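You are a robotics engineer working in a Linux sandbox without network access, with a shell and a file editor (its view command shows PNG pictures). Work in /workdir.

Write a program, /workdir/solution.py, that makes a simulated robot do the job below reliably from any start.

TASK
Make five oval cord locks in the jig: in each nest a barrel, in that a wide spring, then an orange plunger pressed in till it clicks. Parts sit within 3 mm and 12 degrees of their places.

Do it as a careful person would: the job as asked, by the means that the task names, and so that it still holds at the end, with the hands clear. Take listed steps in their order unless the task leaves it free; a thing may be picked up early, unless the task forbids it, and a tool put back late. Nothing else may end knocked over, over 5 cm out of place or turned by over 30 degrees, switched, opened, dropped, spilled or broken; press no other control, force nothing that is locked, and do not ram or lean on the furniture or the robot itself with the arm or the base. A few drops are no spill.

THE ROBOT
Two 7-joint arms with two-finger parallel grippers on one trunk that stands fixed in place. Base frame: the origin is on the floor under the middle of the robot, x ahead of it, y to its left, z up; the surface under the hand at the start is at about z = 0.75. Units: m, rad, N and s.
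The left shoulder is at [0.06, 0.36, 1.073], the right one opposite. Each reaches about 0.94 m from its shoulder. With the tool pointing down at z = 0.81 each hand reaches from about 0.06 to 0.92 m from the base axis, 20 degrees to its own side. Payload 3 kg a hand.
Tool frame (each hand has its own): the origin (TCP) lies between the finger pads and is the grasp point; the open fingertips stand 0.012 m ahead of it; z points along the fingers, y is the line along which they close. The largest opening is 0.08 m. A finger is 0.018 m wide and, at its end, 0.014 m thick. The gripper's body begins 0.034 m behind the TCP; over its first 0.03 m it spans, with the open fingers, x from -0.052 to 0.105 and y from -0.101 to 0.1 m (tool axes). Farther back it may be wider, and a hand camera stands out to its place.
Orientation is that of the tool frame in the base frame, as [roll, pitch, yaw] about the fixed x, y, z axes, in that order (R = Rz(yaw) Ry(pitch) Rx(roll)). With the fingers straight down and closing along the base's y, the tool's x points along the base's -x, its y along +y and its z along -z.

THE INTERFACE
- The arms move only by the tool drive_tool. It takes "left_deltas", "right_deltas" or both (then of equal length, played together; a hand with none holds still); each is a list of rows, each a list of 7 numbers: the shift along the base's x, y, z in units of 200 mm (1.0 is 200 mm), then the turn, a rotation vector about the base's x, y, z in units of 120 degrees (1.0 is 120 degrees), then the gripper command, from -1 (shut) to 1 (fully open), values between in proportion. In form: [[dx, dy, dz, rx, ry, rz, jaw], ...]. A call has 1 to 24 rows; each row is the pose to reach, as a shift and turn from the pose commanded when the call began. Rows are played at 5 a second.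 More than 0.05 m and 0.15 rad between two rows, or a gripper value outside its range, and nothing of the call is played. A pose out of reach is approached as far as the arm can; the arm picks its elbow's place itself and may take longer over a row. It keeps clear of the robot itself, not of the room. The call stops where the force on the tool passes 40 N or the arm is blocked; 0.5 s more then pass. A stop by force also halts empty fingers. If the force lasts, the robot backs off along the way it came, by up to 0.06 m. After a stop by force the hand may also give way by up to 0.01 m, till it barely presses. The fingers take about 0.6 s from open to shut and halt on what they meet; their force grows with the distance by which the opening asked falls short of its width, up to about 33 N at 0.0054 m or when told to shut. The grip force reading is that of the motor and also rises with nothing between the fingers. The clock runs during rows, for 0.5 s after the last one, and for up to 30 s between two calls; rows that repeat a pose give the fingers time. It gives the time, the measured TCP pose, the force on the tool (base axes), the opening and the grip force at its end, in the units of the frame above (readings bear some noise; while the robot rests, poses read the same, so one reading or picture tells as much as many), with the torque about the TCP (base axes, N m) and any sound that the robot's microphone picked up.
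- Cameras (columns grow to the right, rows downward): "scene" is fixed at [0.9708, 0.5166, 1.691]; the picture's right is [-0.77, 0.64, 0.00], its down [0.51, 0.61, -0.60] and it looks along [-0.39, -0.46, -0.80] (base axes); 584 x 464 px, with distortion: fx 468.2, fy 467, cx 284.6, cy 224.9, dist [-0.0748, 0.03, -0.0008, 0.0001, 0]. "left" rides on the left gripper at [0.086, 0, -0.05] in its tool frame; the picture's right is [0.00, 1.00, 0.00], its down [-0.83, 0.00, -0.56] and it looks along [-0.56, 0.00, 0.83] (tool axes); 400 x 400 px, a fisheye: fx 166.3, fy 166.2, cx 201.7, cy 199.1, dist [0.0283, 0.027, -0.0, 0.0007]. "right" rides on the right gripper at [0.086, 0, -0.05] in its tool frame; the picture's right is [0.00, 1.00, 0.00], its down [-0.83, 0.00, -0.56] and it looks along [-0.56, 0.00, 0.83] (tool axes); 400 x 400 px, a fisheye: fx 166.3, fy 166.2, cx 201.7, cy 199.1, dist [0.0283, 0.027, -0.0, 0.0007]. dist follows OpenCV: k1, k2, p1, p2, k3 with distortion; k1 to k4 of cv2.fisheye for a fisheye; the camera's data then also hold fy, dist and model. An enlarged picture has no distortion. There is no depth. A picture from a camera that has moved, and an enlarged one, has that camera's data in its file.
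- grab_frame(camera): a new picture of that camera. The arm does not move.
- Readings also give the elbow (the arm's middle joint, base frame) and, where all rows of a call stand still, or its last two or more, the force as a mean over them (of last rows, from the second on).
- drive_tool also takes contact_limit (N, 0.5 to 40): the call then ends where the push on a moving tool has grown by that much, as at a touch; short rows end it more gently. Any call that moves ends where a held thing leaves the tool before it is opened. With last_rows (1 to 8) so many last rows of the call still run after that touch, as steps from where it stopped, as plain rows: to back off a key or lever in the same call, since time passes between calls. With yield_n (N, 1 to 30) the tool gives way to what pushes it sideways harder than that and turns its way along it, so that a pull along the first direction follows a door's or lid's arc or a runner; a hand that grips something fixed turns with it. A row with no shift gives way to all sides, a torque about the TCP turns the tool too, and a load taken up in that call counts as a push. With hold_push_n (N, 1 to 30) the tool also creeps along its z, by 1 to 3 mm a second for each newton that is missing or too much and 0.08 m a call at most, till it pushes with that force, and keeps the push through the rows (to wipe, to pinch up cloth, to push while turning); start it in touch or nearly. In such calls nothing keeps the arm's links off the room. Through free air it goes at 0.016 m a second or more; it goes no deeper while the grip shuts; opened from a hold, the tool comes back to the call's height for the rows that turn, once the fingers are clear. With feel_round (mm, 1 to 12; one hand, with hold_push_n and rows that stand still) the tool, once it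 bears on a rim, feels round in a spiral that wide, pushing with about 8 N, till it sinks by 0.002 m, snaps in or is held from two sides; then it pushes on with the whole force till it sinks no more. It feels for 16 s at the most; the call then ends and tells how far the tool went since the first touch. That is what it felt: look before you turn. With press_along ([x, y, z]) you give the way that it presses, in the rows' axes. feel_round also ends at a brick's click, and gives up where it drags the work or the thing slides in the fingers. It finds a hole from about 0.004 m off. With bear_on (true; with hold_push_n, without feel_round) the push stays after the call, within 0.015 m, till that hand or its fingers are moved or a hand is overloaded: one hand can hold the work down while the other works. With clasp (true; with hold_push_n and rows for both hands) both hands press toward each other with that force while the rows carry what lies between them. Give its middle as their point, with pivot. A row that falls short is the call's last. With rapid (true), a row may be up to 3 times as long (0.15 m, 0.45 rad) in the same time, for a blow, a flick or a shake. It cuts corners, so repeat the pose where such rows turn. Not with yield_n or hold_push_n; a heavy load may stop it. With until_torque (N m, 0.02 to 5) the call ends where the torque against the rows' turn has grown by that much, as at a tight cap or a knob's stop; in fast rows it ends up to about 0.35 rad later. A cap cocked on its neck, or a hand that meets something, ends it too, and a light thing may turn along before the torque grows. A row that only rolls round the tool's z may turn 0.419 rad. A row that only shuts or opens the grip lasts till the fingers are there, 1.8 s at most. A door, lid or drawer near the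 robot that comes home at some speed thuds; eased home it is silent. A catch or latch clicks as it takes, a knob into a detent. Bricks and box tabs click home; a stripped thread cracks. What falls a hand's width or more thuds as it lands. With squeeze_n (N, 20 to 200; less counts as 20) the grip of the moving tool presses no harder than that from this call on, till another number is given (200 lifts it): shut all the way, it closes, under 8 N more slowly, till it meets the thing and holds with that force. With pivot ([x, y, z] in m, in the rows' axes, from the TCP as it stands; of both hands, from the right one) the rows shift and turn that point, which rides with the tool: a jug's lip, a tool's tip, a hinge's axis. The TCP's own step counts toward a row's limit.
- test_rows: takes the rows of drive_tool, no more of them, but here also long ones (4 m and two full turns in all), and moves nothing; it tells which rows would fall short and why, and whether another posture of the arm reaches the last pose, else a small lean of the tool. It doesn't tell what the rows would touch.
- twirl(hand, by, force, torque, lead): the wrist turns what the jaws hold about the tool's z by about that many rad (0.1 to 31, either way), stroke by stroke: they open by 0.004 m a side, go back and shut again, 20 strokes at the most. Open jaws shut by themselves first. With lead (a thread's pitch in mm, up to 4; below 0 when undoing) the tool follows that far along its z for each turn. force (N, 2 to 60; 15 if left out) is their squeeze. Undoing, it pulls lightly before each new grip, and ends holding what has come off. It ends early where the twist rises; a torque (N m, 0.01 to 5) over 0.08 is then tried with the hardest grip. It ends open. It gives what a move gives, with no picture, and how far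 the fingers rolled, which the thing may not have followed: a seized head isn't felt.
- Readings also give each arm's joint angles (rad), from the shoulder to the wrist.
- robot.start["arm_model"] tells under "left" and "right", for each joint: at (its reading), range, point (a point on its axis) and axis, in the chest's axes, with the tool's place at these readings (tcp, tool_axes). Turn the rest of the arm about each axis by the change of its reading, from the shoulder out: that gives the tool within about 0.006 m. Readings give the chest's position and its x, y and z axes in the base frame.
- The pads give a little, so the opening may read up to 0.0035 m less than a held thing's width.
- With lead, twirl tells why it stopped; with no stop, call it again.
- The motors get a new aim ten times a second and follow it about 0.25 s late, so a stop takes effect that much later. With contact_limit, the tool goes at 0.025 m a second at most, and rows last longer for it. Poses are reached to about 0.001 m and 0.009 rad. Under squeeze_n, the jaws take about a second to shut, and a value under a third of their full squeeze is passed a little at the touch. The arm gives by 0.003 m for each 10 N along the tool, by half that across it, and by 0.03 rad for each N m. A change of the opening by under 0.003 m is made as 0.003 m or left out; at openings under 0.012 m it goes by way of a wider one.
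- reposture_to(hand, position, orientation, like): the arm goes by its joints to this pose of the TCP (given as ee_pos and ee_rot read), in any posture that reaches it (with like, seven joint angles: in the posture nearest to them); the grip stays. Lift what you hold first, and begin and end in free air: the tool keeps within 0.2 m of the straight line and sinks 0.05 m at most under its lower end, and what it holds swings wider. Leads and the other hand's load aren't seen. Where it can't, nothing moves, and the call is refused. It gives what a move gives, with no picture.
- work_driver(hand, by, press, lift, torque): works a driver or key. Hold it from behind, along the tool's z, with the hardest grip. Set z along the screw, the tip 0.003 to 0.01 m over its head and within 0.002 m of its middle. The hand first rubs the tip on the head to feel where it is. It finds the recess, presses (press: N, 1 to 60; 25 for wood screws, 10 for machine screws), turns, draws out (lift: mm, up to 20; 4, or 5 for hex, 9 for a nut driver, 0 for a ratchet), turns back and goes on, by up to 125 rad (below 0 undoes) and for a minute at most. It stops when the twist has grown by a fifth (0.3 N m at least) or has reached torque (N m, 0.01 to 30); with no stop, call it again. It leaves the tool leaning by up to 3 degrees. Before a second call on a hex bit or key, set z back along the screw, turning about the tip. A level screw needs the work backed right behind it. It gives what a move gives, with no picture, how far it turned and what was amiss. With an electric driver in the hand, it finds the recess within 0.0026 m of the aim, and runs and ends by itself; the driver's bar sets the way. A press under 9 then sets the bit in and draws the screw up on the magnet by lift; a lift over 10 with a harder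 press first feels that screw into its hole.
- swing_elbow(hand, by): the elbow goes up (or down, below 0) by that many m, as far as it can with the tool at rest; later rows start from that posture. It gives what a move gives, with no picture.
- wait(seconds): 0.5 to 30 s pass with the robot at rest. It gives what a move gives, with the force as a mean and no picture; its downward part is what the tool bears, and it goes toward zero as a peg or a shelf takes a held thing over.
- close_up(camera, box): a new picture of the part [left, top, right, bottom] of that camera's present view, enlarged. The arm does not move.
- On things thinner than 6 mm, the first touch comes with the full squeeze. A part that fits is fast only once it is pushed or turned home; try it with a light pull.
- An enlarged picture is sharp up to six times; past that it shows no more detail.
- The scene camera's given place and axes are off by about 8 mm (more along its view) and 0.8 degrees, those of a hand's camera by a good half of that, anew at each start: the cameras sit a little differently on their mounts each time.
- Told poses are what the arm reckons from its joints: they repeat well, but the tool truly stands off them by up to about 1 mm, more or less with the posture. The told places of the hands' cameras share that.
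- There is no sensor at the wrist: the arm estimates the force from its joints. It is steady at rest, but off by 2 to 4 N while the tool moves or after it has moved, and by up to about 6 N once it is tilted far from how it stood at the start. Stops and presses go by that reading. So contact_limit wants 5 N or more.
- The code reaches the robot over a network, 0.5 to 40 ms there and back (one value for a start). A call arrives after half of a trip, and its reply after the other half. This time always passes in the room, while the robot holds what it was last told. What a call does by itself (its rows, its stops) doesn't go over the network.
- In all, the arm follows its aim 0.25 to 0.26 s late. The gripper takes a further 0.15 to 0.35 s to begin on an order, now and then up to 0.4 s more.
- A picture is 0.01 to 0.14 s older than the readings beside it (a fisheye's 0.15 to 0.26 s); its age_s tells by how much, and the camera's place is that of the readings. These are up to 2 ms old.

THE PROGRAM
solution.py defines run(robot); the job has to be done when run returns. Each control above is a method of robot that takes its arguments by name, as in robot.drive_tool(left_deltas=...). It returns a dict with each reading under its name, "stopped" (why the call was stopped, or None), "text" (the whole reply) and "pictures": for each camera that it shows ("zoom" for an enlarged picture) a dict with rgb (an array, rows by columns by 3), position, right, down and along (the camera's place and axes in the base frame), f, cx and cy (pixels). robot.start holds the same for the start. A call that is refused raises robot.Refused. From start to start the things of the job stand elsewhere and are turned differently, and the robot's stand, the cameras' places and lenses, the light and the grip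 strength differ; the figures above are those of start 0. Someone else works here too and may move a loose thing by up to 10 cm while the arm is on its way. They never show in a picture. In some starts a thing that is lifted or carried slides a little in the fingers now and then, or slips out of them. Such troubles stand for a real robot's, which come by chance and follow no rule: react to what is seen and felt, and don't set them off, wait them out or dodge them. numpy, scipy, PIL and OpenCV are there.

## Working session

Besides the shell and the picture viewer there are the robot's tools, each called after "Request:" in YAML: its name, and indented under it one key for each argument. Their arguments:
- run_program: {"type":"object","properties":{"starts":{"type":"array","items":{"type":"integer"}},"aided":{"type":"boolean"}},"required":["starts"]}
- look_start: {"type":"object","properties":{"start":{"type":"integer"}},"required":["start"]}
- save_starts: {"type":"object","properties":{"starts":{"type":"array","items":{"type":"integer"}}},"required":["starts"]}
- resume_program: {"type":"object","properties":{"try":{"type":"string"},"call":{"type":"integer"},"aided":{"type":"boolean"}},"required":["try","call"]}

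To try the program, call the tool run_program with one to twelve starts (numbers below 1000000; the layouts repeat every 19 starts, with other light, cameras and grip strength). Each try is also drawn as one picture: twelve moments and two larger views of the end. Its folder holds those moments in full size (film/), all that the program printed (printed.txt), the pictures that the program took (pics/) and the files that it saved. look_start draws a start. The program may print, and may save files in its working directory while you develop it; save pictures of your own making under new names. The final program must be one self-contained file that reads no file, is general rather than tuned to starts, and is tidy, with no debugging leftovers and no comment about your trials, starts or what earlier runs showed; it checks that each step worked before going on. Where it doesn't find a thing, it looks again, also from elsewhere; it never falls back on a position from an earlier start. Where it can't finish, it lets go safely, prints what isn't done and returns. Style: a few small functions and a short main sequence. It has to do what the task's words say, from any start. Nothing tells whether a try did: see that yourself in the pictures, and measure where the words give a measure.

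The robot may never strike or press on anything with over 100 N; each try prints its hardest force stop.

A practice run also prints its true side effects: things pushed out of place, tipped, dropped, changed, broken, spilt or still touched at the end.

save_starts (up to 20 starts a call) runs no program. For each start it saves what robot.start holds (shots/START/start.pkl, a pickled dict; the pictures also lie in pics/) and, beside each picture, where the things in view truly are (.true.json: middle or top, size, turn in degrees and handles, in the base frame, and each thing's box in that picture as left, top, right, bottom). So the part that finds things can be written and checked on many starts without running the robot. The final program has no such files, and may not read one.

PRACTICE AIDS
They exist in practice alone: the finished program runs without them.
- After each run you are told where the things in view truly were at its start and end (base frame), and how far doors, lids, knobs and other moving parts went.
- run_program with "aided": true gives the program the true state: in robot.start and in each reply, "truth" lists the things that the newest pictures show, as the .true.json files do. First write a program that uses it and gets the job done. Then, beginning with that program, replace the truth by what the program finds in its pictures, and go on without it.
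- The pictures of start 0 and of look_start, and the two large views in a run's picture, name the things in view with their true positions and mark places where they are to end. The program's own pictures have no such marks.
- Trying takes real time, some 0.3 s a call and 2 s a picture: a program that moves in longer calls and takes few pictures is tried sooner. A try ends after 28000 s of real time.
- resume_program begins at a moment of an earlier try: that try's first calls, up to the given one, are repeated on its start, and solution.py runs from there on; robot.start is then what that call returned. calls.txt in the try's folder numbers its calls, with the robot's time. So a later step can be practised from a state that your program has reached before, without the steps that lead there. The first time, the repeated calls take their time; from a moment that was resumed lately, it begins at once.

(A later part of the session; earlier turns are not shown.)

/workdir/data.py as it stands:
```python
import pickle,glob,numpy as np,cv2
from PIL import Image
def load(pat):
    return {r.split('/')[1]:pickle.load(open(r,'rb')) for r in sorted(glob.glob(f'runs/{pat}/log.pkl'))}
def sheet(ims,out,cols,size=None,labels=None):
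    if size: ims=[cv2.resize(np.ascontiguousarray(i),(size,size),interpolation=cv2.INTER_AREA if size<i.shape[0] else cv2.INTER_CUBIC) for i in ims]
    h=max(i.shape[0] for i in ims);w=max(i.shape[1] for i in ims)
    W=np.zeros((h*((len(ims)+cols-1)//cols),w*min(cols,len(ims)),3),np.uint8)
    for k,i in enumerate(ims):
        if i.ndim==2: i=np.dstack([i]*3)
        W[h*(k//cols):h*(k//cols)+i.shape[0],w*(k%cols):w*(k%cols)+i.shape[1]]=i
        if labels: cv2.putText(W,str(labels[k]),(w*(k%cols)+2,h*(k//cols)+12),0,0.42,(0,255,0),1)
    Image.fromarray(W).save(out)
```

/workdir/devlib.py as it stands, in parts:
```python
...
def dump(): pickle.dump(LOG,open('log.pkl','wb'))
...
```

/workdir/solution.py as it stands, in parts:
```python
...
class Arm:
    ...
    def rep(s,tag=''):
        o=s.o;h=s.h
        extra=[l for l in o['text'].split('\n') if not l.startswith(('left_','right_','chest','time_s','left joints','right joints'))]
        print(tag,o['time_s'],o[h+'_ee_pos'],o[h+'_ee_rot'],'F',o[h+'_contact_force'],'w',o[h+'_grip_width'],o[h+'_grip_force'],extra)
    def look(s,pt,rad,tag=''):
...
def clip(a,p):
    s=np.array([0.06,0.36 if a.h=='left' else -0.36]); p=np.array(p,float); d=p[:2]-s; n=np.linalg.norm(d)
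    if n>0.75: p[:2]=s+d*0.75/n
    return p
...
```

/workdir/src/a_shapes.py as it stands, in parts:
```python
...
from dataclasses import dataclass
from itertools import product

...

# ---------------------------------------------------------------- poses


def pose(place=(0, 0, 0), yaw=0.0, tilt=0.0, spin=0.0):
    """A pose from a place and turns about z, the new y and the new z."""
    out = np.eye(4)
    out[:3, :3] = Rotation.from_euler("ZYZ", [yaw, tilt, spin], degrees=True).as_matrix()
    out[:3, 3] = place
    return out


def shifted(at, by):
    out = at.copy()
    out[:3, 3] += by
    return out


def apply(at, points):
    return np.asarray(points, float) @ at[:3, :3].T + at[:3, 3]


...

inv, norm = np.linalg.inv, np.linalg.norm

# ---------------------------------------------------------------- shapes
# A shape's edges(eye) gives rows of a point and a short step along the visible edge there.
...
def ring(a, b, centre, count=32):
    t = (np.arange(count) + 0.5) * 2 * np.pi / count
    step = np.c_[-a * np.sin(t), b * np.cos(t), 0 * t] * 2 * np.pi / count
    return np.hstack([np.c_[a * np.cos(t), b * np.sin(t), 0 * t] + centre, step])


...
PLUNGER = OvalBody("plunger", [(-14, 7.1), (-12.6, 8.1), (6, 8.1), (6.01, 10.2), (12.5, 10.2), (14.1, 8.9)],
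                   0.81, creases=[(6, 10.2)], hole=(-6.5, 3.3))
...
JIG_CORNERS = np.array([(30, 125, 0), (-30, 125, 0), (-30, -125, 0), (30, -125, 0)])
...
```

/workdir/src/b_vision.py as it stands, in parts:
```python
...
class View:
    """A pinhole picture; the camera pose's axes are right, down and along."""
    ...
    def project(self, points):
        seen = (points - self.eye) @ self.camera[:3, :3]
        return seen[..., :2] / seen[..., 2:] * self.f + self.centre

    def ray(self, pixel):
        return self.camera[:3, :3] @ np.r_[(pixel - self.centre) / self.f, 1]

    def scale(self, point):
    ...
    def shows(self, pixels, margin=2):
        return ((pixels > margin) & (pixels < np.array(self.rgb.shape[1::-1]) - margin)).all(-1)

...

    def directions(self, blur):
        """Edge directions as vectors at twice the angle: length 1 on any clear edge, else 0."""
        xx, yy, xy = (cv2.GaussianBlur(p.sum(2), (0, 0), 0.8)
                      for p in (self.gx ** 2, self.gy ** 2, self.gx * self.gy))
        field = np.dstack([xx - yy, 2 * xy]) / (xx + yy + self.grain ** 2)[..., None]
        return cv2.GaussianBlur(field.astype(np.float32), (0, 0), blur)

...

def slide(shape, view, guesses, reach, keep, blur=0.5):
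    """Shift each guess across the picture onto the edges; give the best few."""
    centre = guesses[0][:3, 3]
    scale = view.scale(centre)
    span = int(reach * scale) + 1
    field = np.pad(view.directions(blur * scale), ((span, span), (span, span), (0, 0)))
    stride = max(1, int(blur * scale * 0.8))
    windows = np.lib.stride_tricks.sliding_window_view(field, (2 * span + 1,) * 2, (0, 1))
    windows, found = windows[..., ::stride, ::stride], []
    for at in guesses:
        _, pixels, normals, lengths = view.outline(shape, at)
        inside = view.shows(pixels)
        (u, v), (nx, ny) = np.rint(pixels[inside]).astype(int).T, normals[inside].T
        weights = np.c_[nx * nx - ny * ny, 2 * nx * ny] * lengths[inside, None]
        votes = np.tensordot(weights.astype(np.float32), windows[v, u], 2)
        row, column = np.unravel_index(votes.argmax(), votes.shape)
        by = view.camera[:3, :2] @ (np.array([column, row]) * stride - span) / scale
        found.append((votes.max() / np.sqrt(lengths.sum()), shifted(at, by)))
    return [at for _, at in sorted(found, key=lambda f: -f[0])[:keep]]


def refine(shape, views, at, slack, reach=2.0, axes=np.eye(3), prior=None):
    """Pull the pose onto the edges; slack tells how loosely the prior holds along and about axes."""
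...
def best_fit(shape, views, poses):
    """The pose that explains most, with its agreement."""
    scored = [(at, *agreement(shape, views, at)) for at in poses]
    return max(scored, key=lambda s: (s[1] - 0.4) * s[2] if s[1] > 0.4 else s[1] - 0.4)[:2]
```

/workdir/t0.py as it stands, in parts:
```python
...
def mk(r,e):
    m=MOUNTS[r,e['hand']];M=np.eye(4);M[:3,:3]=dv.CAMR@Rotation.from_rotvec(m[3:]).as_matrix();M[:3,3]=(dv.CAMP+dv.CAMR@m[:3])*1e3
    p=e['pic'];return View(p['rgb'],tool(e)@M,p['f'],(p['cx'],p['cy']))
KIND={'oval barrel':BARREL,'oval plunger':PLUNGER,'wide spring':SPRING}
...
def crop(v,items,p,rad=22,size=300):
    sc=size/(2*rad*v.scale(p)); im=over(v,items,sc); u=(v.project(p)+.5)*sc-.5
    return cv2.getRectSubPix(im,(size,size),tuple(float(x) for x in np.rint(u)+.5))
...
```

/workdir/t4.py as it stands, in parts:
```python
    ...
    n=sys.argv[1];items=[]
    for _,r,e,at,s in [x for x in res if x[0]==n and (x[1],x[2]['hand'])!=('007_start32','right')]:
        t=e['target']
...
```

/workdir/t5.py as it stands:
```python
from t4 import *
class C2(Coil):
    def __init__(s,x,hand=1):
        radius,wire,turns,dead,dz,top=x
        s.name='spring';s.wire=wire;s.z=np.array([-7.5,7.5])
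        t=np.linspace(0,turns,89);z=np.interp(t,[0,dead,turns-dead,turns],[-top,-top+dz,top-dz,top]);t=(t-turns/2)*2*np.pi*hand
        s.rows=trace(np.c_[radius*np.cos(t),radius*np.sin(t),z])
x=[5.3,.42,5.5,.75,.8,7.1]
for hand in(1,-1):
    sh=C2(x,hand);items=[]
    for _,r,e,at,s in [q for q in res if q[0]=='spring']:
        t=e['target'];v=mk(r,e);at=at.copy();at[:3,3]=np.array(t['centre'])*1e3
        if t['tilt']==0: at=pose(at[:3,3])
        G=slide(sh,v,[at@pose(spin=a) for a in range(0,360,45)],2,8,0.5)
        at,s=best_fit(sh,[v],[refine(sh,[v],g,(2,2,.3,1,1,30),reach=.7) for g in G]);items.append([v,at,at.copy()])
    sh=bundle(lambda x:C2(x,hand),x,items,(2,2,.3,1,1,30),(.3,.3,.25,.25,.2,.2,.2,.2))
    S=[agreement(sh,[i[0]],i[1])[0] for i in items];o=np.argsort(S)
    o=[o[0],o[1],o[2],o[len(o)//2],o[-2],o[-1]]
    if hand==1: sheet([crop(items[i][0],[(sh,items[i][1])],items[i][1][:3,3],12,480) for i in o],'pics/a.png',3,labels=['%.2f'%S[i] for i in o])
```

View /workdir/pics/a.png

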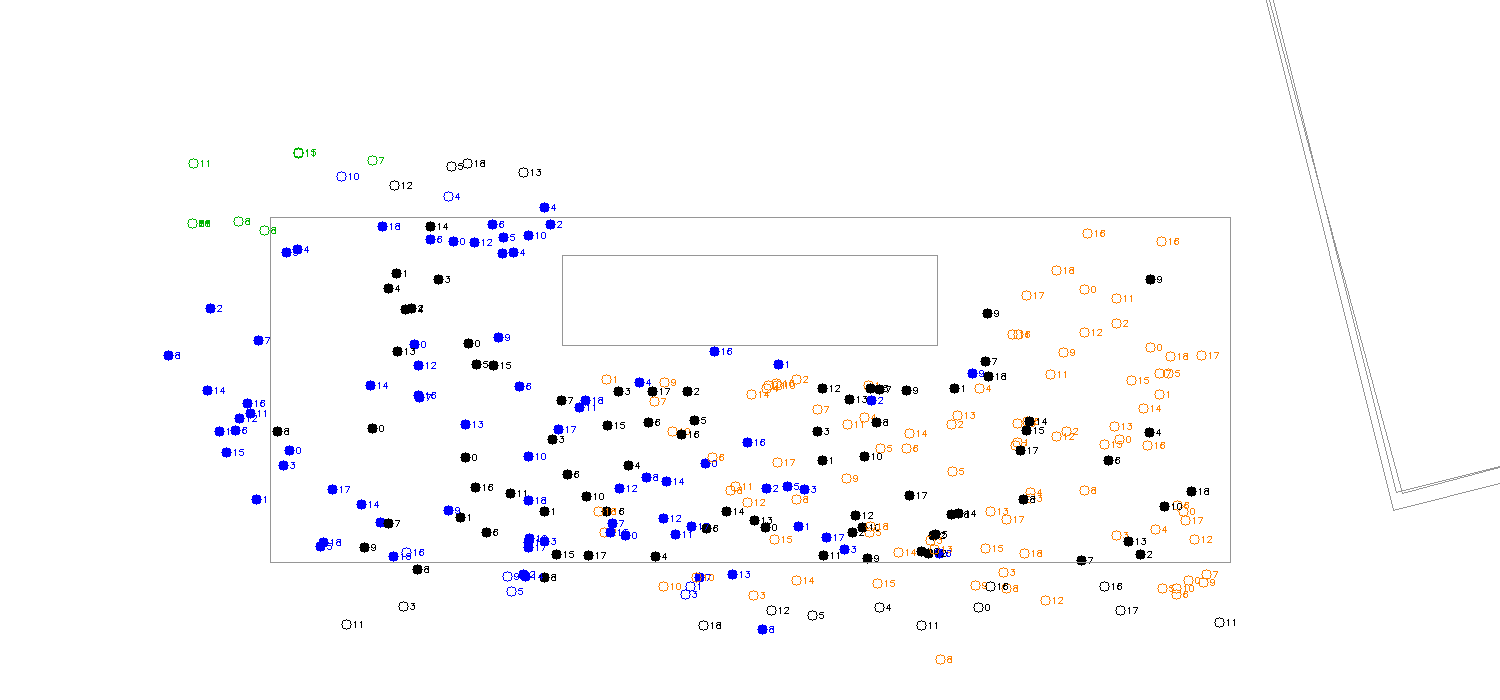

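View /workdir/pics/b.png

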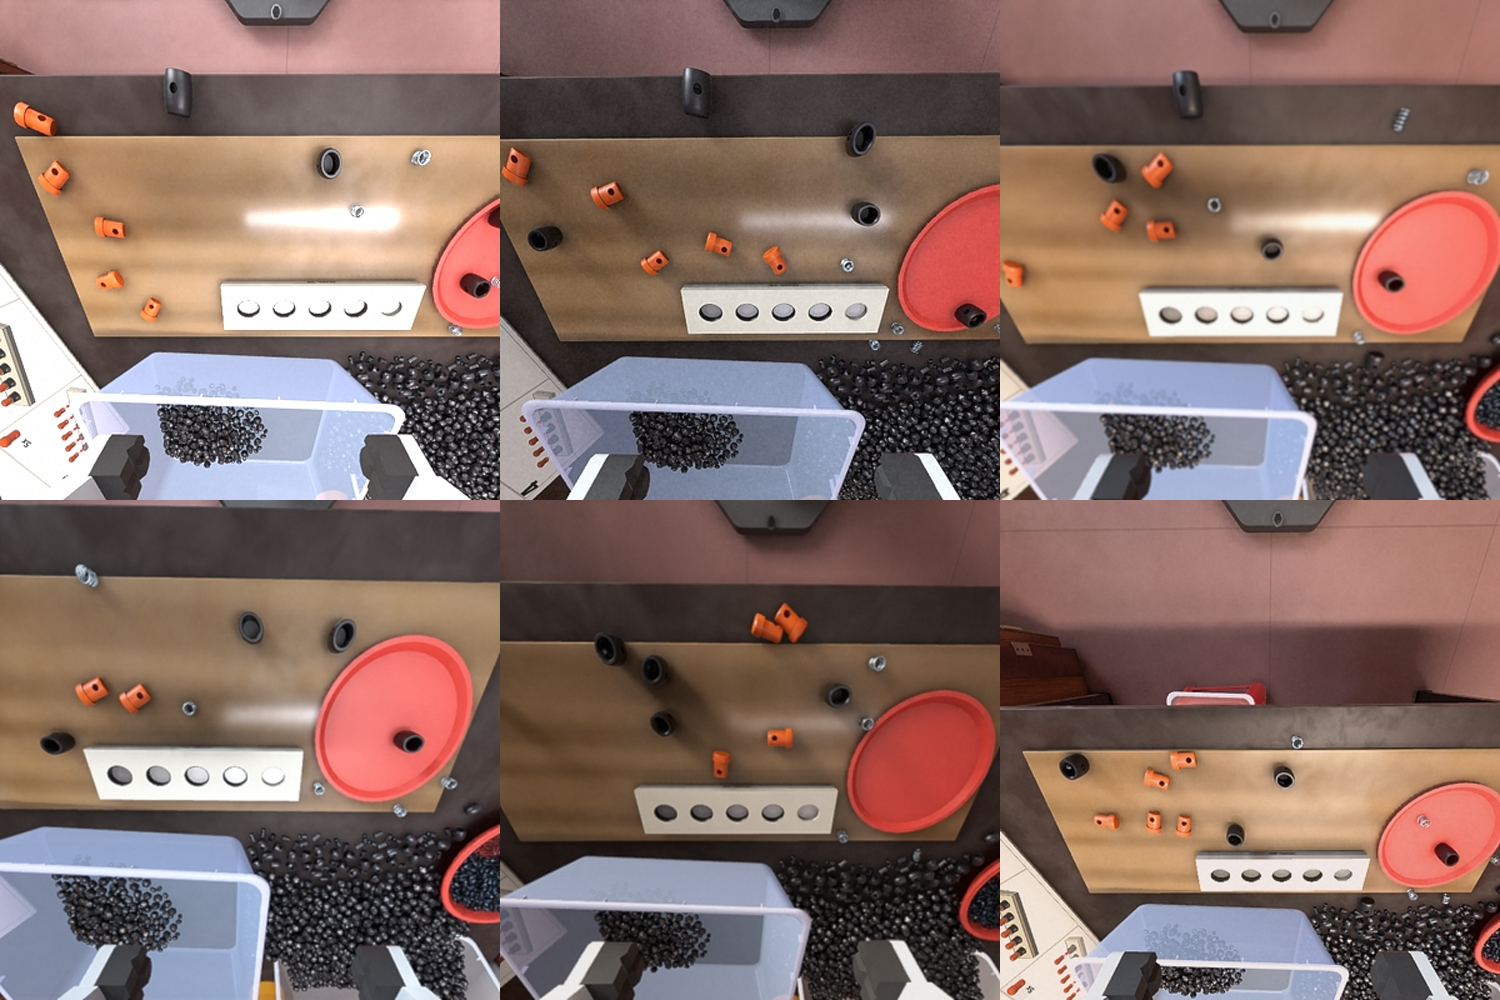

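```bash
cd /workdir && cat > t9.py <<'EOF'
from t0 import *
D=load('007*');L=D['007_start24'];J=np.array([685,-70,0])
X,Y=np.meshgrid(np.arange(160,-260,-.5),np.arange(480,80,-.5),indexing='ij')
P=np.dstack([X,Y,0*X+767])+J;best=np.full(X.shape,1e9);im=np.zeros(X.shape+(3,),np.uint8)
for e in L:
    if e['tag'] in('survey',):
        v=mk('007_start24',e);u=v.project(P);d=abs(u-200).max(2);m=d<best;best[m]=d[m]
        im[m]=cv2.remap(v.rgb,u.astype(np.float32),None,cv2.INTER_CUBIC)[m]
for x in range(150,-260,-50): im[(160-x)*2,::4]=(0,255,0);cv2.putText(im,str(x),(0,(160-x)*2),0,.4,(0,255,0))
for y in range(450,80,-50): im[::4,(480-y)*2]=(0,255,0);cv2.putText(im,str(y),((480-y)*2,12),0,.4,(0,255,0))
F=[e['pic']['rgb'] for r in('007_start29','007_start32') for e in D[r] if e['tag']=='finger']
F=np.vstack([np.hstack([cv2.resize(f,(210,210),interpolation=cv2.INTER_AREA) for f in F[k:k+2]]) for k in range(0,8,2)])
Image.fromarray(np.hstack([im,F])).save('pics/a.png')
print([(e['read'][e['hand']+'_ee_pos'],e['pic']['f'],e['read'][e['hand']+'_grip_width']) for e in D['007_start32'] if e['tag']=='finger'])
EOF
python t9.py; sed -n '/^def run/,$p' runs/004_start3/solution.py | tail -22; tail -12 runs/004_start3/printed.txt | cut -c1-420; python -c "
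import pickle;s=pickle.load(open('shots/0/start.pkl','rb'));print(s.keys());print(s['arm_model']['right']);print({k:v for k,v in s['pictures']['right'].items() if k!='rgb'})"
```

```text
[([0.5947, -0.0199, 0.8303], 661.0, 0.0799), ([0.5947, -0.0199, 0.8303], 680.6, 0.0799), ([0.595, -0.02, 0.8308], 661.0, 0.0799), ([0.595, -0.02, 0.8308], 680.6, 0.0799)]
    n=J+[0,-0.045,0]
    R.go(n+[-0.05,0,0.1],ori(0,0));R.go(n+[0,0,0.04],hold=2)
    R.go(n+[0,0,0.008],step=0.003,contact_limit=6);R.rep()
    R.go(w=0.04,hold=5);R.go(n+[0,0,0.06],w=0.03)
    # spring
    b=np.array([0.574,0.067,0.766])
    R.go(b+[0,0,0.07],hold=3);R.look(b,0.02,'spring')
    R.go(b+[0,0,0.013],hold=2);R.rep();R.go(w=0,hold=5,squeeze_n=20);R.rep('grip');R.look(b,0.02,'held')
    R.go(b+[0,0,0.1]); R.go(S+[0,0,0.013],ori(-5,0),hold=5); o=scene_look(robot,sc,S,0.02,'spring',R);print(near(o,R.p,'wide spring'))
    R.go(n+[-0.05,0,0.1],ori(0,0));R.go(n+[0,0,0.045],hold=3);o=R.look(n+[0,0,0.025],0.02,'over');print(near(o,R.p,'wide spring'))
    R.go(n+[0,0,0.028],step=0.003,contact_limit=6);R.rep();o=R.look(n+[0,0,0.02],0.02,'in');print(near(o,R.p,'wide spring'))
    R.go(w=0.03,hold=5);R.rep();R.go(n+[0,0,0.06],w=0.035)
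    R.go(n+[0.0,0,0.06],ori(0,0),hold=3);o=R.look(n+[0,0,0.015],0.02,'in');print(near(o,n,'wide spring'))
    R.go(n+[-0.03,0,0.13],ori(0,0));R.go(n+[0.0,0.086,0.13],ori(90,0),hold=3);o=R.look(n+[0,0,0.015],0.02,'in');print(near(o,n,'wide spring'))
    # plunger
    b=np.array([0.603,-0.257,0.766])
    R.go(b+[0,0,0.1],ori(-7,0));R.go(b+[0,0,0.05],hold=3);R.look(b,0.02,'plunger')
    R.go(b+[-0.012,0,0.007],hold=2);R.rep();R.go(w=0,hold=5);R.rep('grip');R.look(b,0.02,'held')
    R.go(b+[0,0,0.1]); R.go(S+[0,0,0.007],ori(-5,0),hold=5); o=scene_look(robot,sc,S,0.02,'pl',R);print(near(o,R.p,'oval plunger'))
    R.go(R=ori(85,0),hold=5); o=scene_look(robot,sc,S,0.02,'pl',R)
    R.go(R=Rot.from_euler('y',-80,degrees=True)*R.R,hold=5);R.rep(); o=scene_look(robot,sc,S,0.02,'pl',R)
    dump()
('wide spring', [0.35, -0.089, 1.17], 103.0, 0, [1.162, 1.178])
('wide spring', [0.735, -0.115, 0.811], 108.0, 0, [0.804, 0.819])
STOP stopped in row 6 (right hand): the force on the tool changed by as much as was asked; the commanded pose now lies on the row's line, as far along as the tool got
 49.7 [0.735, -0.1144, 0.8122] [3.14, 0.0, 3.142] F [-0.2, 0.6, 2.0] w 0.0108 18.2 ["stopped in row 6 (right hand): the force on the tool changed by as much as was asked; the commanded pose now lies on the row's line, as far along as the tool got"]
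('wide spring', [0.735, -0.114, 0.798], 108.0, 0, [0.791, 0.806])
 51.8 [0.735, -0.1143, 0.8122] [3.14, 0.0, 3.142] F [-0.3, 0.6, 1.9] w 0.0299 0.1 []
('wide spring', [0.735, -0.115, 0.781], 108.0, 0, [0.773, 0.788])
('wide spring', [0.735, -0.115, 0.781], 108.0, 0, [0.773, 0.788])
 64.8 [0.5905, -0.2578, 0.7727] [3.138, -0.005, 3.021] F [-0.2, -0.6, 0.6] w 0.0349 0.1 []
grip 67.3 [0.5907, -0.2575, 0.7728] [3.138, -0.005, 3.021] F [-0.4, -0.3, 0.4] w 0.0194 16.8 []
('oval plunger', [0.362, -0.092, 1.171], -96.0, 85, [1.16, 1.182])
 79.7 [0.3491, -0.0901, 1.177] [-1.751, 0.087, -1.59] F [0.7, 4.4, 2.7] w 0.0194 17.2 []
dict_keys(['stopped', 'text', 'time_s', 'left_ee_pos', 'left_ee_rot', 'left_contact_force', 'left_wrist_torque', 'left_grip_width', 'left_grip_force', 'left_joint angles', 'left_elbow', 'right_ee_pos', 'right_ee_rot', 'right_contact_force', 'right_wrist_torque', 'right_grip_width', 'right_grip_force', 'right_joint angles', 'right_elbow', 'chest position', 'chest axes', 'pictures', 'arm_model'])
{'at': [0.28274, -0.12427, 0.09966, 2.28673, 0.01484, 0.97896, 0.37367], 'range': [[-2.86234, 2.86234], [-1.72788, 1.72788], [-2.86234, 2.86234], [0.10472, 3.03687], [-2.86234, 2.86234], [-0.57596, 3.12414], [-3.64774, 2.07694]], 'point': [[0.06, -0.36, 0.0], [0.06, -0.36, 0.0], [0.0224, -0.3709, 0.3136], [0.0983, -0.3403, 0.3237], [0.4374, -0.2062, 0.1778], [0.4374, -0.2062, 0.1778], [0.5193, -0.1741, 0.0708]], 'axis': [[0.0, 0.0, 1.0], [-0.2789, 0.9603, 0.0], [-0.119, -0.0346, 0.9923], [-0.3724, 0.928, -0.0123], [0.7725, 0.3026, -0.5583], [-0.3647, 0.9311, 0.0], [-0.0004, -0.0001, -1.0]], 'slides': [False, False, False, False, False, False, False], 'tcp': [0.5193, -0.1741, -0.0292], 'tool_axes': [[-1.0, 0.0003, 0.0004], [0.0003, 1.0, -0.0001], [-0.0004, -0.0001, -1.0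]]}
{'position': array([ 0.4324, -0.1742,  1.0935]), 'right': array([ 1.1e-03,  1.0e+00, -4.0e-04]), 'down': array([ 8.274e-01, -6.000e-04,  5.618e-01]), 'along': array([ 0.5618, -0.001 , -0.8274]), 'f': 166.3, 'cx': 201.7, 'cy': 199.1, 'fy': 166.2, 'dist': array([ 0.0283,  0.027 , -0.    ,  0.0007]), 'model': 'fisheye', 'age_s': 0.216}
```

View /workdir/pics/a.png

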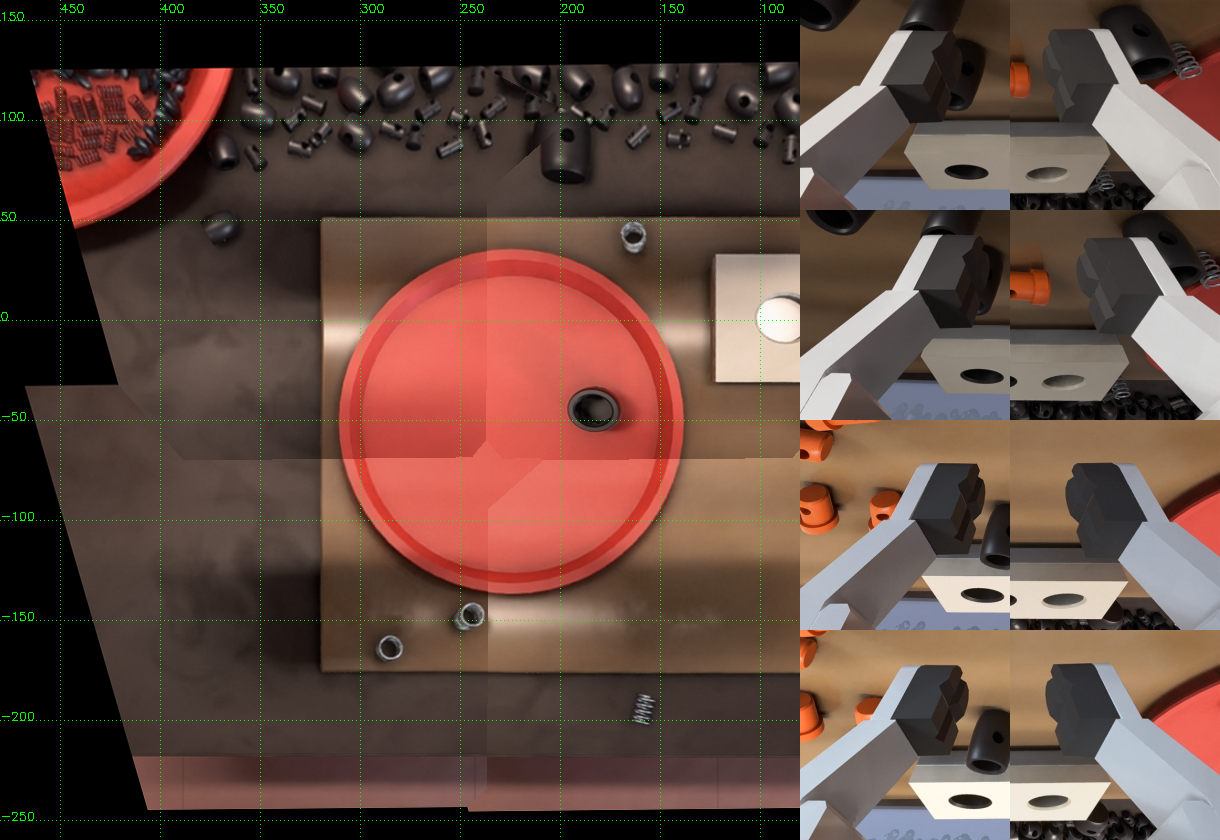

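```bash
cd /workdir
python - <<'EOF'
s=open('src/b_vision.py').read()
s=s.replace('''    def ray(self, pixel):
        return self.camera[:3, :3] @ np.r_[(pixel - self.centre) / self.f, 1]
''','''    def hit(self, pixel, point, normal=UP):
        """Where a pixel's ray meets the plane through a point."""
        ray = self.camera[:3, :3] @ np.r_[(pixel - self.centre) / self.f, 1]
        return self.eye + ray * ((point - self.eye) @ normal) / (ray @ normal)

    def from_above(self, f, size):
        """The picture as it would be with the camera turned to look straight down."""
        level = View(self.rgb, pose(self.eye, 90, 180), f, (size / 2, size / 2))
        corners = self.eye + self.camera[:3, 2] * 500 + JIG_CORNERS
        warp = cv2.getPerspectiveTransform(*(np.float32(v.project(corners)) for v in (self, level)))
        return View(cv2.warpPerspective(self.rgb, warp, (size, size)), level.camera, f, level.centre)
''')
s=s.replace("def slide(shape, view, guesses, reach, keep, blur=0.5):\n    \"\"\"Shift each guess across the picture onto the edges; give the best few.\"\"\"","def slide(shape, view, guesses, reach, keep, blur=0.5, normal=UP):\n    \"\"\"Shift each guess within a plane onto the picture's edges; give the best few.\"\"\"")
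s=s.replace('''        by = view.camera[:3, :2] @ (np.array([column, row]) * stride - span) / scale
        found.append((votes.max() / np.sqrt(lengths.sum()), shifted(at, by)))
''','''        place = at[:3, 3]
        best = view.hit(view.project(place) + np.array([column, row]) * stride - span, place, normal)
        found.append((votes.max() / np.sqrt(lengths.sum()), shifted(at, best - place)))
''')
s=s.replace('''    centre = guesses[0][:3, 3]
    scale = view.scale(centre)
''','''    scale = view.scale(guesses[0][:3, 3])
''')
s=s.replace("np.pad(view.directions(blur * scale), ((span, span), (span, span), (0, 0)))","np.pad(cv2.GaussianBlur(view.directions, (0, 0), blur * scale), [(span,), (span,), (0,)])")
s=s.replace('''    def directions(self, blur):''','''    @cached_property
    def directions(self):''').replace("        return cv2.GaussianBlur(field.astype(np.float32), (0, 0), blur)","        return field.astype(np.float32)")
open('src/b_vision.py','w').write(s)
s=open('src/a_shapes.py').read()
s=s.replace("from itertools","from functools import cached_property\nfrom itertools").replace("inv, norm = np.linalg.inv, np.linalg.norm\n\n","").replace("# ---------------------------------------------------------------- poses\n","# ---------------------------------------------------------------- poses\n\ninv, norm = np.linalg.inv, np.linalg.norm\nUP = np.array([0.0, 0.0, 1.0])\n")
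open('src/a_shapes.py','w').write(s)
EOF
cat > src/c_find.py <<'EOF'

# ---------------------------------------------------------------- finding things

TABLE, JIG_TOP = 750.0, 780.7


@dataclass(eq=False)
class Part:
    shape: object
    at: np.ndarray
    score: float = 1.0

    @property
    def place(self):
        return self.at[:3, 3]

    @property
    def points(self):
        shape = self.shape
        return apply(self.at, np.vstack([ring(r * shape.flat, r, (0, 0, z), 16)[:, :3]
                                         for z, r in zip(shape.z, shape.r)]))


def resting(shape, spot, tilt, yaw):
    """The pose of a part that stands (tilt 0 or 180) or lies (90) on a spot."""
    at = pose(spot, yaw, 85 if shape is PLUNGER and tilt == 90 else tilt)
    return shifted(at, UP * (spot[2] - Part(shape, at).points[:, 2].min()))


def rough_fit(shape, views, spot, reach):
    """The best of all the ways in which the shape may rest near a spot."""
    ways = [(90, yaw) for yaw in range(0, 360, 15)] + list(product((0, 180), range(0, 180, 30)))
    guesses = slide(shape, views[-1], [resting(shape, spot, *way) for way in ways], reach, 5, 0.7)
    return best_fit(shape, views, [refine(shape, views, at, (20, 20, 5, 9, 9, 20)) for at in guesses])


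def busy_spots(view, level):
    """Pixels round which edges run in several directions."""
    scale = view.scale(view.hit(np.array(view.rgb.shape[:2]) / 2, level))
    field = np.dstack([view.directions, norm(view.directions, axis=2)])
    field = cv2.GaussianBlur(field * (field[..., 2:] > 0.5), (0, 0), 5 * scale)
    busy = field[..., 2] - norm(field[..., :2], axis=2)
    peaks = (busy == cv2.dilate(busy, np.ones((int(12 * scale),) * 2))) & (busy > 0.03)
    return np.argwhere(peaks)[:, ::-1]
EOF
cat > t10.py <<'EOF'
from t0 import *
D=load('007*');ims=[]
for r,L in D.items():
    T=[t for t in L[-1]['things'] if t['name'] in KIND];best=np.full(len(T),99.);n=0
    for e in L:
        if e['tag']!='survey':continue
        v=mk(r,e);S=busy_spots(v,UP*767);n+=len(S)
        for k,t in enumerate(T):
            c=np.array(t['centre'])*1e3
            if len(S) and v.shows(v.project(c),25): best[k]=min(best[k],min(abs(v.hit(s,c)-c).max() for s in S))
        im=v.rgb.copy()
        for s in S: cv2.circle(im,tuple(map(int,s)),3,(0,255,0),-1)
        if r.endswith('29'):ims.append(im)
    print(r,n,len(T),np.round(best))
sheet(ims,'pics/a.png',5,300)
EOF
python t10.py
```

```text
007_start19 202 15 [ 5.  4.  4.  4.  6.  4.  5.  4. 12.  4.  9.  9. 10.  9.  7.]
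007_start23 168 15 [ 6.  2.  3.  1.  5.  1.  8.  2.  5.  4.  8.  7. 10. 12.  9.]
007_start24 195 15 [ 9.  3.  8.  2.  2.  4.  2.  4.  7.  2. 10. 10.  8.  9. 10.]
007_start27 216 16 [ 3.  2.  3.  2.  3.  2.  4.  3.  6.  2.  9. 10. 12.  9.  7.  2.]
007_start29 174 15 [ 3. 21.  6.  2.  2.  2.  2.  4.  5.  1.  9.  8.  7.  7.  6.]
007_start32 216 15 [ 1.  4.  2.  6.  1.  2.  2.  6.  7. 10. 10. 10.  3.  2.  0.]
```

View /workdir/pics/a.png

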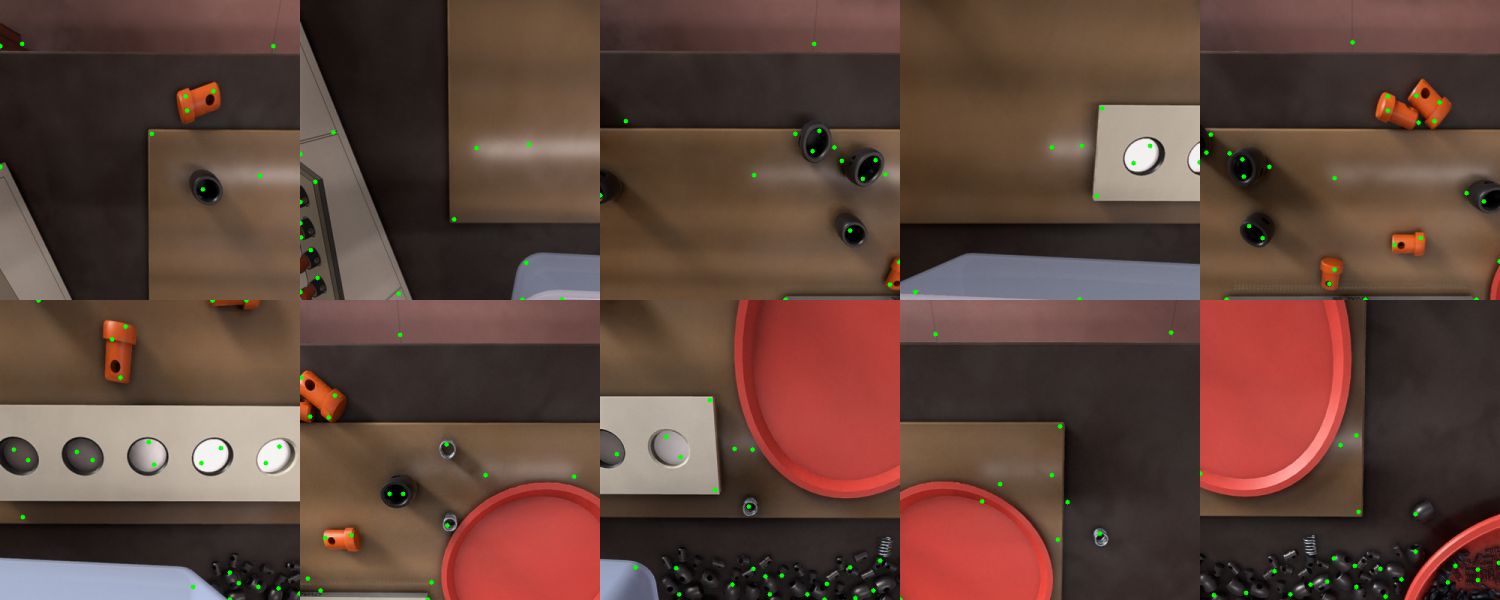

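```bash
cd /workdir && python - <<'EOF'
s=open('src/c_find.py').read()
a=s.index('def busy_spots')
s=s[:a]+'''def busy_spots(view, spots):
    """The spots round which the picture has edges in several directions."""
    scale = view.scale(view.hit(np.array(view.rgb.shape[:2]) / 2, spots[0]))
    field = np.dstack([view.directions, norm(view.directions, axis=2)])
    field = cv2.GaussianBlur(field * (field[..., 2:] > 0.5), (0, 0), 5 * scale)
    busy = cv2.dilate(field[..., 2] - norm(field[..., :2], axis=2), np.ones((int(24 * scale),) * 2))
    spots = spots[view.shows(view.project(spots + 8 * UP), 10) & (view.scale(spots) > 0)]
    u, v = view.project(spots + 8 * UP).astype(int).T
    return spots[busy[v, u] > 0.06]
'''
open('src/c_find.py','w').write(s)
EOF
cat > src/d_bench.py <<'EOF'

# ---------------------------------------------------------------- the workplace


def box(x0, x1, y0, y1, z):
    return np.array([(x0, y0, z), (x1, y0, z), (x1, y1, z), (x0, y1, z)], float)


# Tops of the fixed things of the workplace, in the frame of the jig's top.
BOARD = box(-175, 55, -320, 320, -22)
FIXTURES = [BOARD, box(-30, 30, -125, 125, 0),
            ring(86, 86, (-50, 225, -13.5))[:, :3], ring(77, 77, (-50, 225, -19.8))[:, :3],  # dish
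            np.array([(46, -290, 110), (66, 88, 110), (415, 70, 110), (395, -305, 110)]),  # stock box
            np.array([(-160, -445, 235), (330, -325, 235), (330, -900, 235), (-160, -900, 235)]),  # leaflet
            ring(110, 110, (150, 465, 25))[:, :3]]  # bowl


class Bench:
    """Where the jig stands, which parts lie about, and how high everything is."""
    ORIGIN = np.array([0, -1000])

    def __init__(self, jig):
        self.jig, self.parts = jig, []
        self.floor = np.full((2000, 1400), TABLE, np.float32)
        for top in FIXTURES:
            self.paint(self.floor, apply(jig, top))

    def paint(self, heights, points):
        hull = cv2.convexHull(np.rint(points[:, :2] - self.ORIGIN).astype(np.int32))
        cv2.fillConvexPoly(heights, hull, points[:, 2].max())

    def under(self, heights, points):
        x, y = np.moveaxis((points[..., :2] - self.ORIGIN + 0.5).astype(int), -1, 0)
        return heights[y.clip(0, len(heights) - 1), x.clip(0, heights.shape[1] - 1)]

    def spots(self, area, step):
        """Points on the floor, in a grid over an area of the jig's frame."""
        (x0, y0, _), (x1, y1, _) = area.min(0), area.max(0) + 1
        points = apply(self.jig, list(product(np.arange(x0, x1, step), np.arange(y0, y1, step), [0])))
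        return np.c_[points[:, :2], self.under(self.floor, points)]
EOF
cat > t10.py <<'EOF'
from t0 import *
from multiprocessing import Pool
cv2.setNumThreads(1)
D=load('007*')
def job(r):
    L=D[r];T=[t for t in L[-1]['things'] if t['name'] in KIND];J=[t for t in L[-1]['things'] if t['name']=='nest jig'][0]['centre']
    B=Bench(pose((J[0]*1e3,J[1]*1e3,JIG_TOP)));out=[];n=0;t0=time.time()
    for i,e in enumerate(L):
        if e['tag']!='survey':continue
        v=mk(r,e);S=busy_spots(v,B.spots(box(-220,110,-365,425,0),30));S=S[S[:,2]<790];n+=len(S)
        for s in S:
            for sh in KIND.values():
                at,sc=rough_fit(sh,[v],s,16)
                if not v.shows(v.project(Part(sh,at).points)).all(): continue
                d=[norm(np.array(t['centre'])*1e3-at[:3,3]) for t in T];k=np.argmin(d)
                out.append((sh.name,r,i,at,sc,k if d[k]<10 and KIND[T[k]['name']] is sh else -1 if d[k]<22 else -2))
    print(r,n,round(time.time()-t0),[(t['name'][5],round(float(max([o[4] for o in out if o[5]==k]+[0])),2)) for k,t in enumerate(T)])
    for nm in('barrel','spring','plunger'):
        print('   false',nm,[np.round(sorted([o[4] for o in out if o[5]==k and o[0]==nm])[-5:],2) for k in(-1,-2)])
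    return out
if __name__=='__main__': pickle.dump(sum(Pool(2).map(job,list(D)),[]),open('t10.pkl','wb'))
EOF
OMP_NUM_THREADS=1 python t10.py
```

```text
007_start19 203 39 [('b', 0.74), ('s', 0.52), ('b', 0.73), ('s', 0.4), ('b', 0.74), ('s', 0.32), ('b', 0.77), ('s', 0.71), ('b', 0.37), ('s', 0.55), ('p', 0.83), ('p', 0.72), ('p', 0.86), ('p', 0.42), ('p', 0.88)]
   false barrel [array([0.49, 0.5 , 0.5 , 0.55, 0.6 ]), array([0.53, 0.53, 0.54, 0.62, 0.66])]
   false spring [array([0.26, 0.26, 0.27, 0.29, 0.32]), array([0.25, 0.25, 0.25, 0.26, 0.28])]
   false plunger [array([0.63, 0.67, 0.71, 0.71, 0.75]), array([0.78, 0.8 , 0.86, 0.86, 0.87])]
007_start27 209 38 [('b', 0.77), ('s', 0.46), ('b', 0.68), ('s', 0.55), ('b', 0.7), ('s', 0.62), ('b', 0.76), ('s', 0.75), ('b', 0.76), ('s', 0.33), ('p', 0.76), ('p', 0.7), ('p', 0.44), ('p', 0.72), ('p', 0.7), ('b', 0.76)]
   false barrel [array([0.49, 0.5 , 0.51, 0.54, 0.55]), array([0.61, 0.61, 0.61, 0.64, 0.66])]
   false spring [array([0.25, 0.25, 0.25, 0.26, 0.36]), array([0.25, 0.26, 0.26, 0.27, 0.29])]
   false plunger [array([0.67, 0.69, 0.76, 0.78, 0.86]), array([0.85, 0.87, 0.89, 0.89, 0.9 ])]
007_start32 193 36 [('b', 0.73), ('s', 0.27), ('b', 0.75), ('b', 0.67), ('b', 0.73), ('b', 0.76), ('s', 0.75), ('p', 0.74), ('p', 0.85), ('p', 0.7), ('p', 0.89), ('p', 0.69), ('s', 0.22), ('s', 0.63), ('s', 0.37)]
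   false barrel [array([0.54, 0.54, 0.58, 0.58, 0.58]), array([0.56, 0.57, 0.57, 0.57, 0.57])]
   false spring [array([0.24, 0.24, 0.26, 0.46, 0.46]), array([0.24, 0.24, 0.25, 0.25, 0.26])]
   false plunger [array([0.71, 0.72, 0.73, 0.74, 0.78]), array([0.49, 0.52, 0.52, 0.54, 0.54])]
007_start23 175 34 [('b', 0.69), ('s', 0.36), ('b', 0.64), ('s', 0.48), ('b', 0.71), ('s', 0.48), ('b', 0.78), ('s', 0.32), ('b', 0.76), ('s', 0.59), ('p', 0.84), ('p', 0.83), ('p', 0.77), ('p', 0.75), ('p', 0.85)]
   false barrel [array([0.47, 0.48, 0.49, 0.53, 0.58]), array([0.56, 0.56, 0.58, 0.66, 0.72])]
   false spring [array([0.21, 0.22, 0.22, 0.24, 0.25]), array([0.21, 0.21, 0.22, 0.23, 0.24])]
   false plunger [array([0.62, 0.64, 0.7 , 0.7 , 0.75]), array([0.88, 0.88, 0.89, 0.89, 0.9 ])]
007_start24 192 35 [('b', 0.73), ('s', 0.24), ('b', 0.73), ('s', 0.39), ('b', 0.74), ('s', 0.61), ('b', 0.77), ('s', 0.51), ('b', 0.63), ('s', 0.37), ('p', 0.78), ('p', 0.86), ('p', 0.73), ('p', 0.65), ('p', 0.68)]
   false barrel [array([0.5 , 0.5 , 0.5 , 0.51, 0.57]), array([0.58, 0.58, 0.6 , 0.61, 0.62])]
   false spring [array([0.24, 0.24, 0.24, 0.25, 0.28]), array([0.24, 0.24, 0.26, 0.26, 0.26])]
   false plunger [array([0.51, 0.56, 0.56, 0.79, 0.83]), array([0.84, 0.87, 0.89, 0.9 , 0.9 ])]
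007_start29 164 30 [('b', 0.67), ('s', 0.28), ('b', 0.67), ('s', 0.58), ('b', 0.77), ('s', 0.49), ('b', 0.75), ('s', 0.41), ('b', 0.68), ('s', 0.4), ('p', 0.8), ('p', 0.83), ('p', 0.82), ('p', 0.47), ('p', 0.95)]
   false barrel [array([0.5 , 0.5 , 0.51, 0.56, 0.58]), array([0.53, 0.53, 0.55, 0.55, 0.56])]
   false spring [array([0.26, 0.27, 0.27, 0.27, 0.29]), array([0.24, 0.24, 0.25, 0.26, 0.26])]
   false plunger [array([0.67, 0.71, 0.71, 0.74, 0.74]), array([0.76, 0.83, 0.87, 0.96, 0.97])]
```

```bash
cd /workdir && cat > t11.py <<'EOF'
from t0 import *
D=load('007*');O=pickle.load(open('t10.pkl','rb'));SH={s.name:s for s in KIND.values()}
ims=[];lab=[]
for nm in sys.argv[1:]:
    F=sorted([o for o in O if o[0]==nm and o[5]<0],key=lambda o:-o[4])[:40:4]
    B={}
    for o in O:
        if o[0]==nm and o[5]>=0 and o[4]>B.get((o[1],o[5]),[0]*5)[4]:B[o[1],o[5]]=o
    for o in F+sorted(B.values(),key=lambda o:o[4])[:10]:
        ims.append(crop(mk(o[1],D[o[1]][o[2]]),[(SH[nm],o[3])] if nm!='spring' else [],o[3][:3,3],14 if nm=='spring' else 24,150));lab.append('%s %.2f'%('T' if o[5]>=0 else 'F',o[4]))
sheet(ims,'pics/a.png',10,labels=lab)
EOF
python t11.py barrel spring plunger
```

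```text
(no output)
```

View /workdir/pics/a.png

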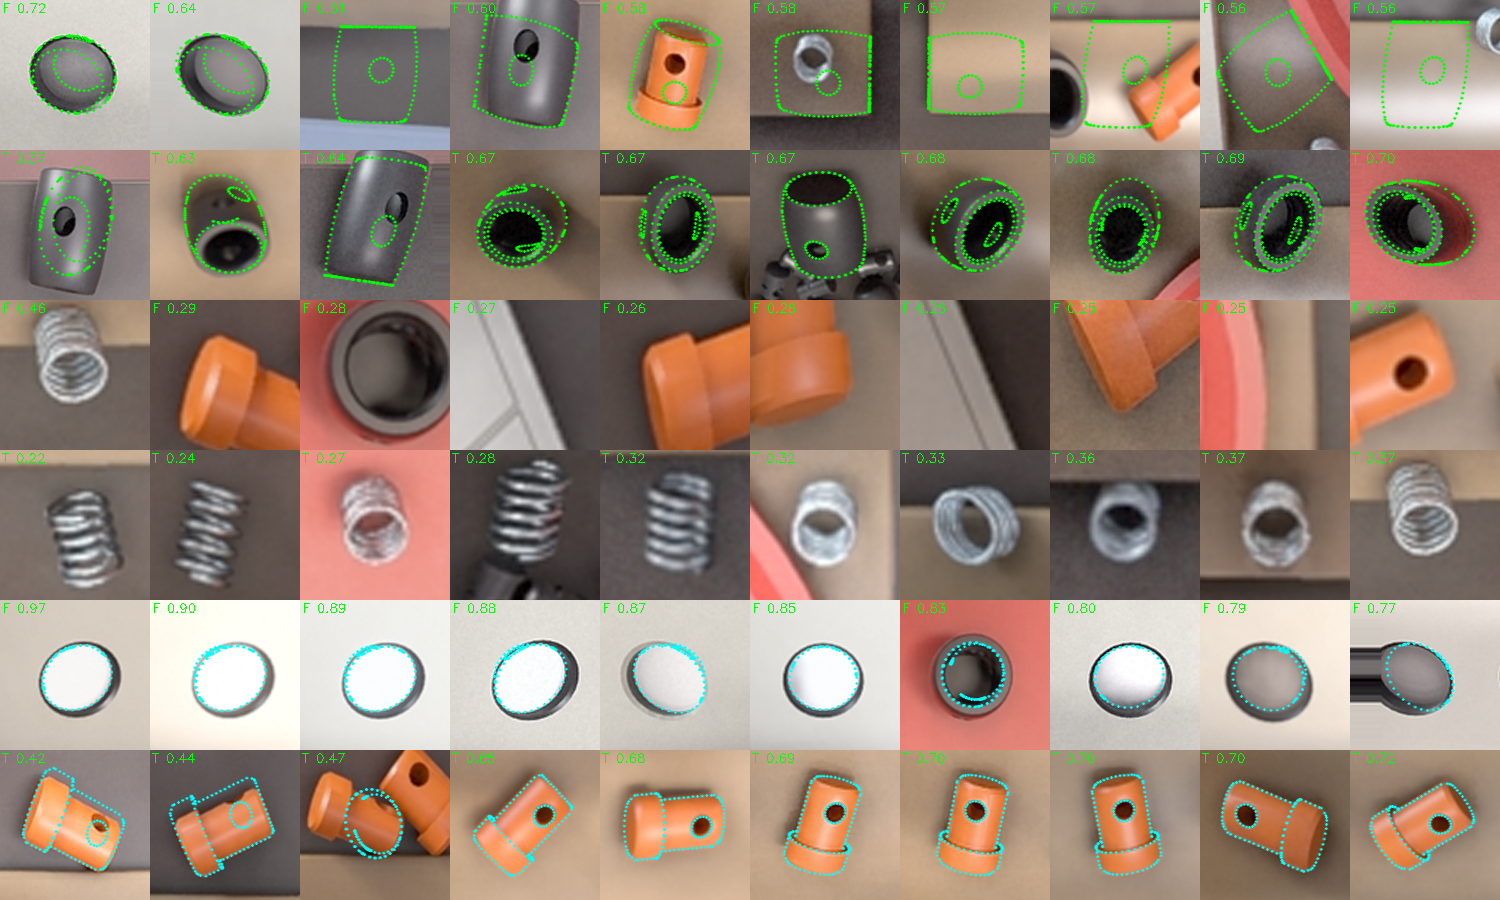

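```bash
cd /workdir && cat > t12.py <<'EOF'
from t0 import *
D=load('007*')
for r,L in D.items():
    T=L[-1]['things'];J=np.array([t for t in T if t['name']=='nest jig'][0]['centre'])*1e3;C={}
    g=np.array(list(product(np.arange(-3,3.1,1),np.arange(-3,3.1,1),[0])))
    pts=[(t['name'],np.array(t['centre'])*1e3+g*(1 if 'spring' in t['name'] else 1.7)) for t in T if t['name'] in KIND]+[('dish',J+[-50,225,-9]+g*12),('wood',J+[-90,-200,-11]+g*20),('table',J+[-200,100,-20]+g*[4,40,0])]
    for e in L:
        if e['tag']=='survey' or 'target' in e:
            v=mk(r,e)
            for n,P in pts:
                u=v.project(P);u=u[v.shows(u)&(v.scale(P)>0)].astype(int);C.setdefault(n,[]).append(v.rgb[u[:,1],u[:,0]].astype(float))
    s=''
    for n in('oval plunger','dish','wood','oval barrel'):
        R,G,B=np.vstack(C[n]).T;s+=' %s %s %s'%(n[-6:],*[np.percentile(x,[10,50,90]) for x in((R-G)/(R+20),(G-B)/(R+20))])
    print(s)
EOF
python t12.py
```

```text
 lunger [0.32 0.44 0.53] [0.16 0.21 0.25] dish [0.42 0.51 0.58] [0.   0.02 0.03] wood [0.14 0.17 0.23] [0.11 0.16 0.19] barrel [0.   0.04 0.23] [-0.06 -0.03  0.  ]
 lunger [0.43 0.5  0.53] [0.13 0.18 0.22] dish [0.53 0.56 0.59] [0.01 0.02 0.02] wood [0.15 0.17 0.21] [0.1  0.15 0.18] barrel [-0.02  0.03  0.09] [-0.09 -0.04  0.02]
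 lunger [0.39 0.49 0.53] [0.15 0.2  0.23] dish [0.49 0.52 0.58] [0.04 0.05 0.05] wood [0.18 0.2  0.22] [0.15 0.18 0.2 ] barrel [0.04 0.1  0.26] [-0.03  0.    0.05]
 lunger [0.4  0.49 0.52] [0.13 0.19 0.23] dish [0.46 0.53 0.57] [0.01 0.02 0.03] wood [0.11 0.15 0.18] [0.07 0.14 0.17] barrel [0.   0.02 0.12] [-0.06 -0.02  0.03]
 lunger [0.49 0.53 0.55] [0.15 0.22 0.24] dish [0.56 0.58 0.6 ] [0.03 0.03 0.04] wood [0.18 0.2  0.22] [0.14 0.17 0.19] barrel [0.   0.05 0.09] [-0.04  0.    0.04]
 lunger [0.39 0.5  0.54] [0.15 0.21 0.24] dish [0.43 0.5  0.56] [0.01 0.04 0.05] wood [0.16 0.2  0.25] [0.13 0.18 0.21] barrel [0.   0.06 0.14] [-0.05  0.    0.05]
```

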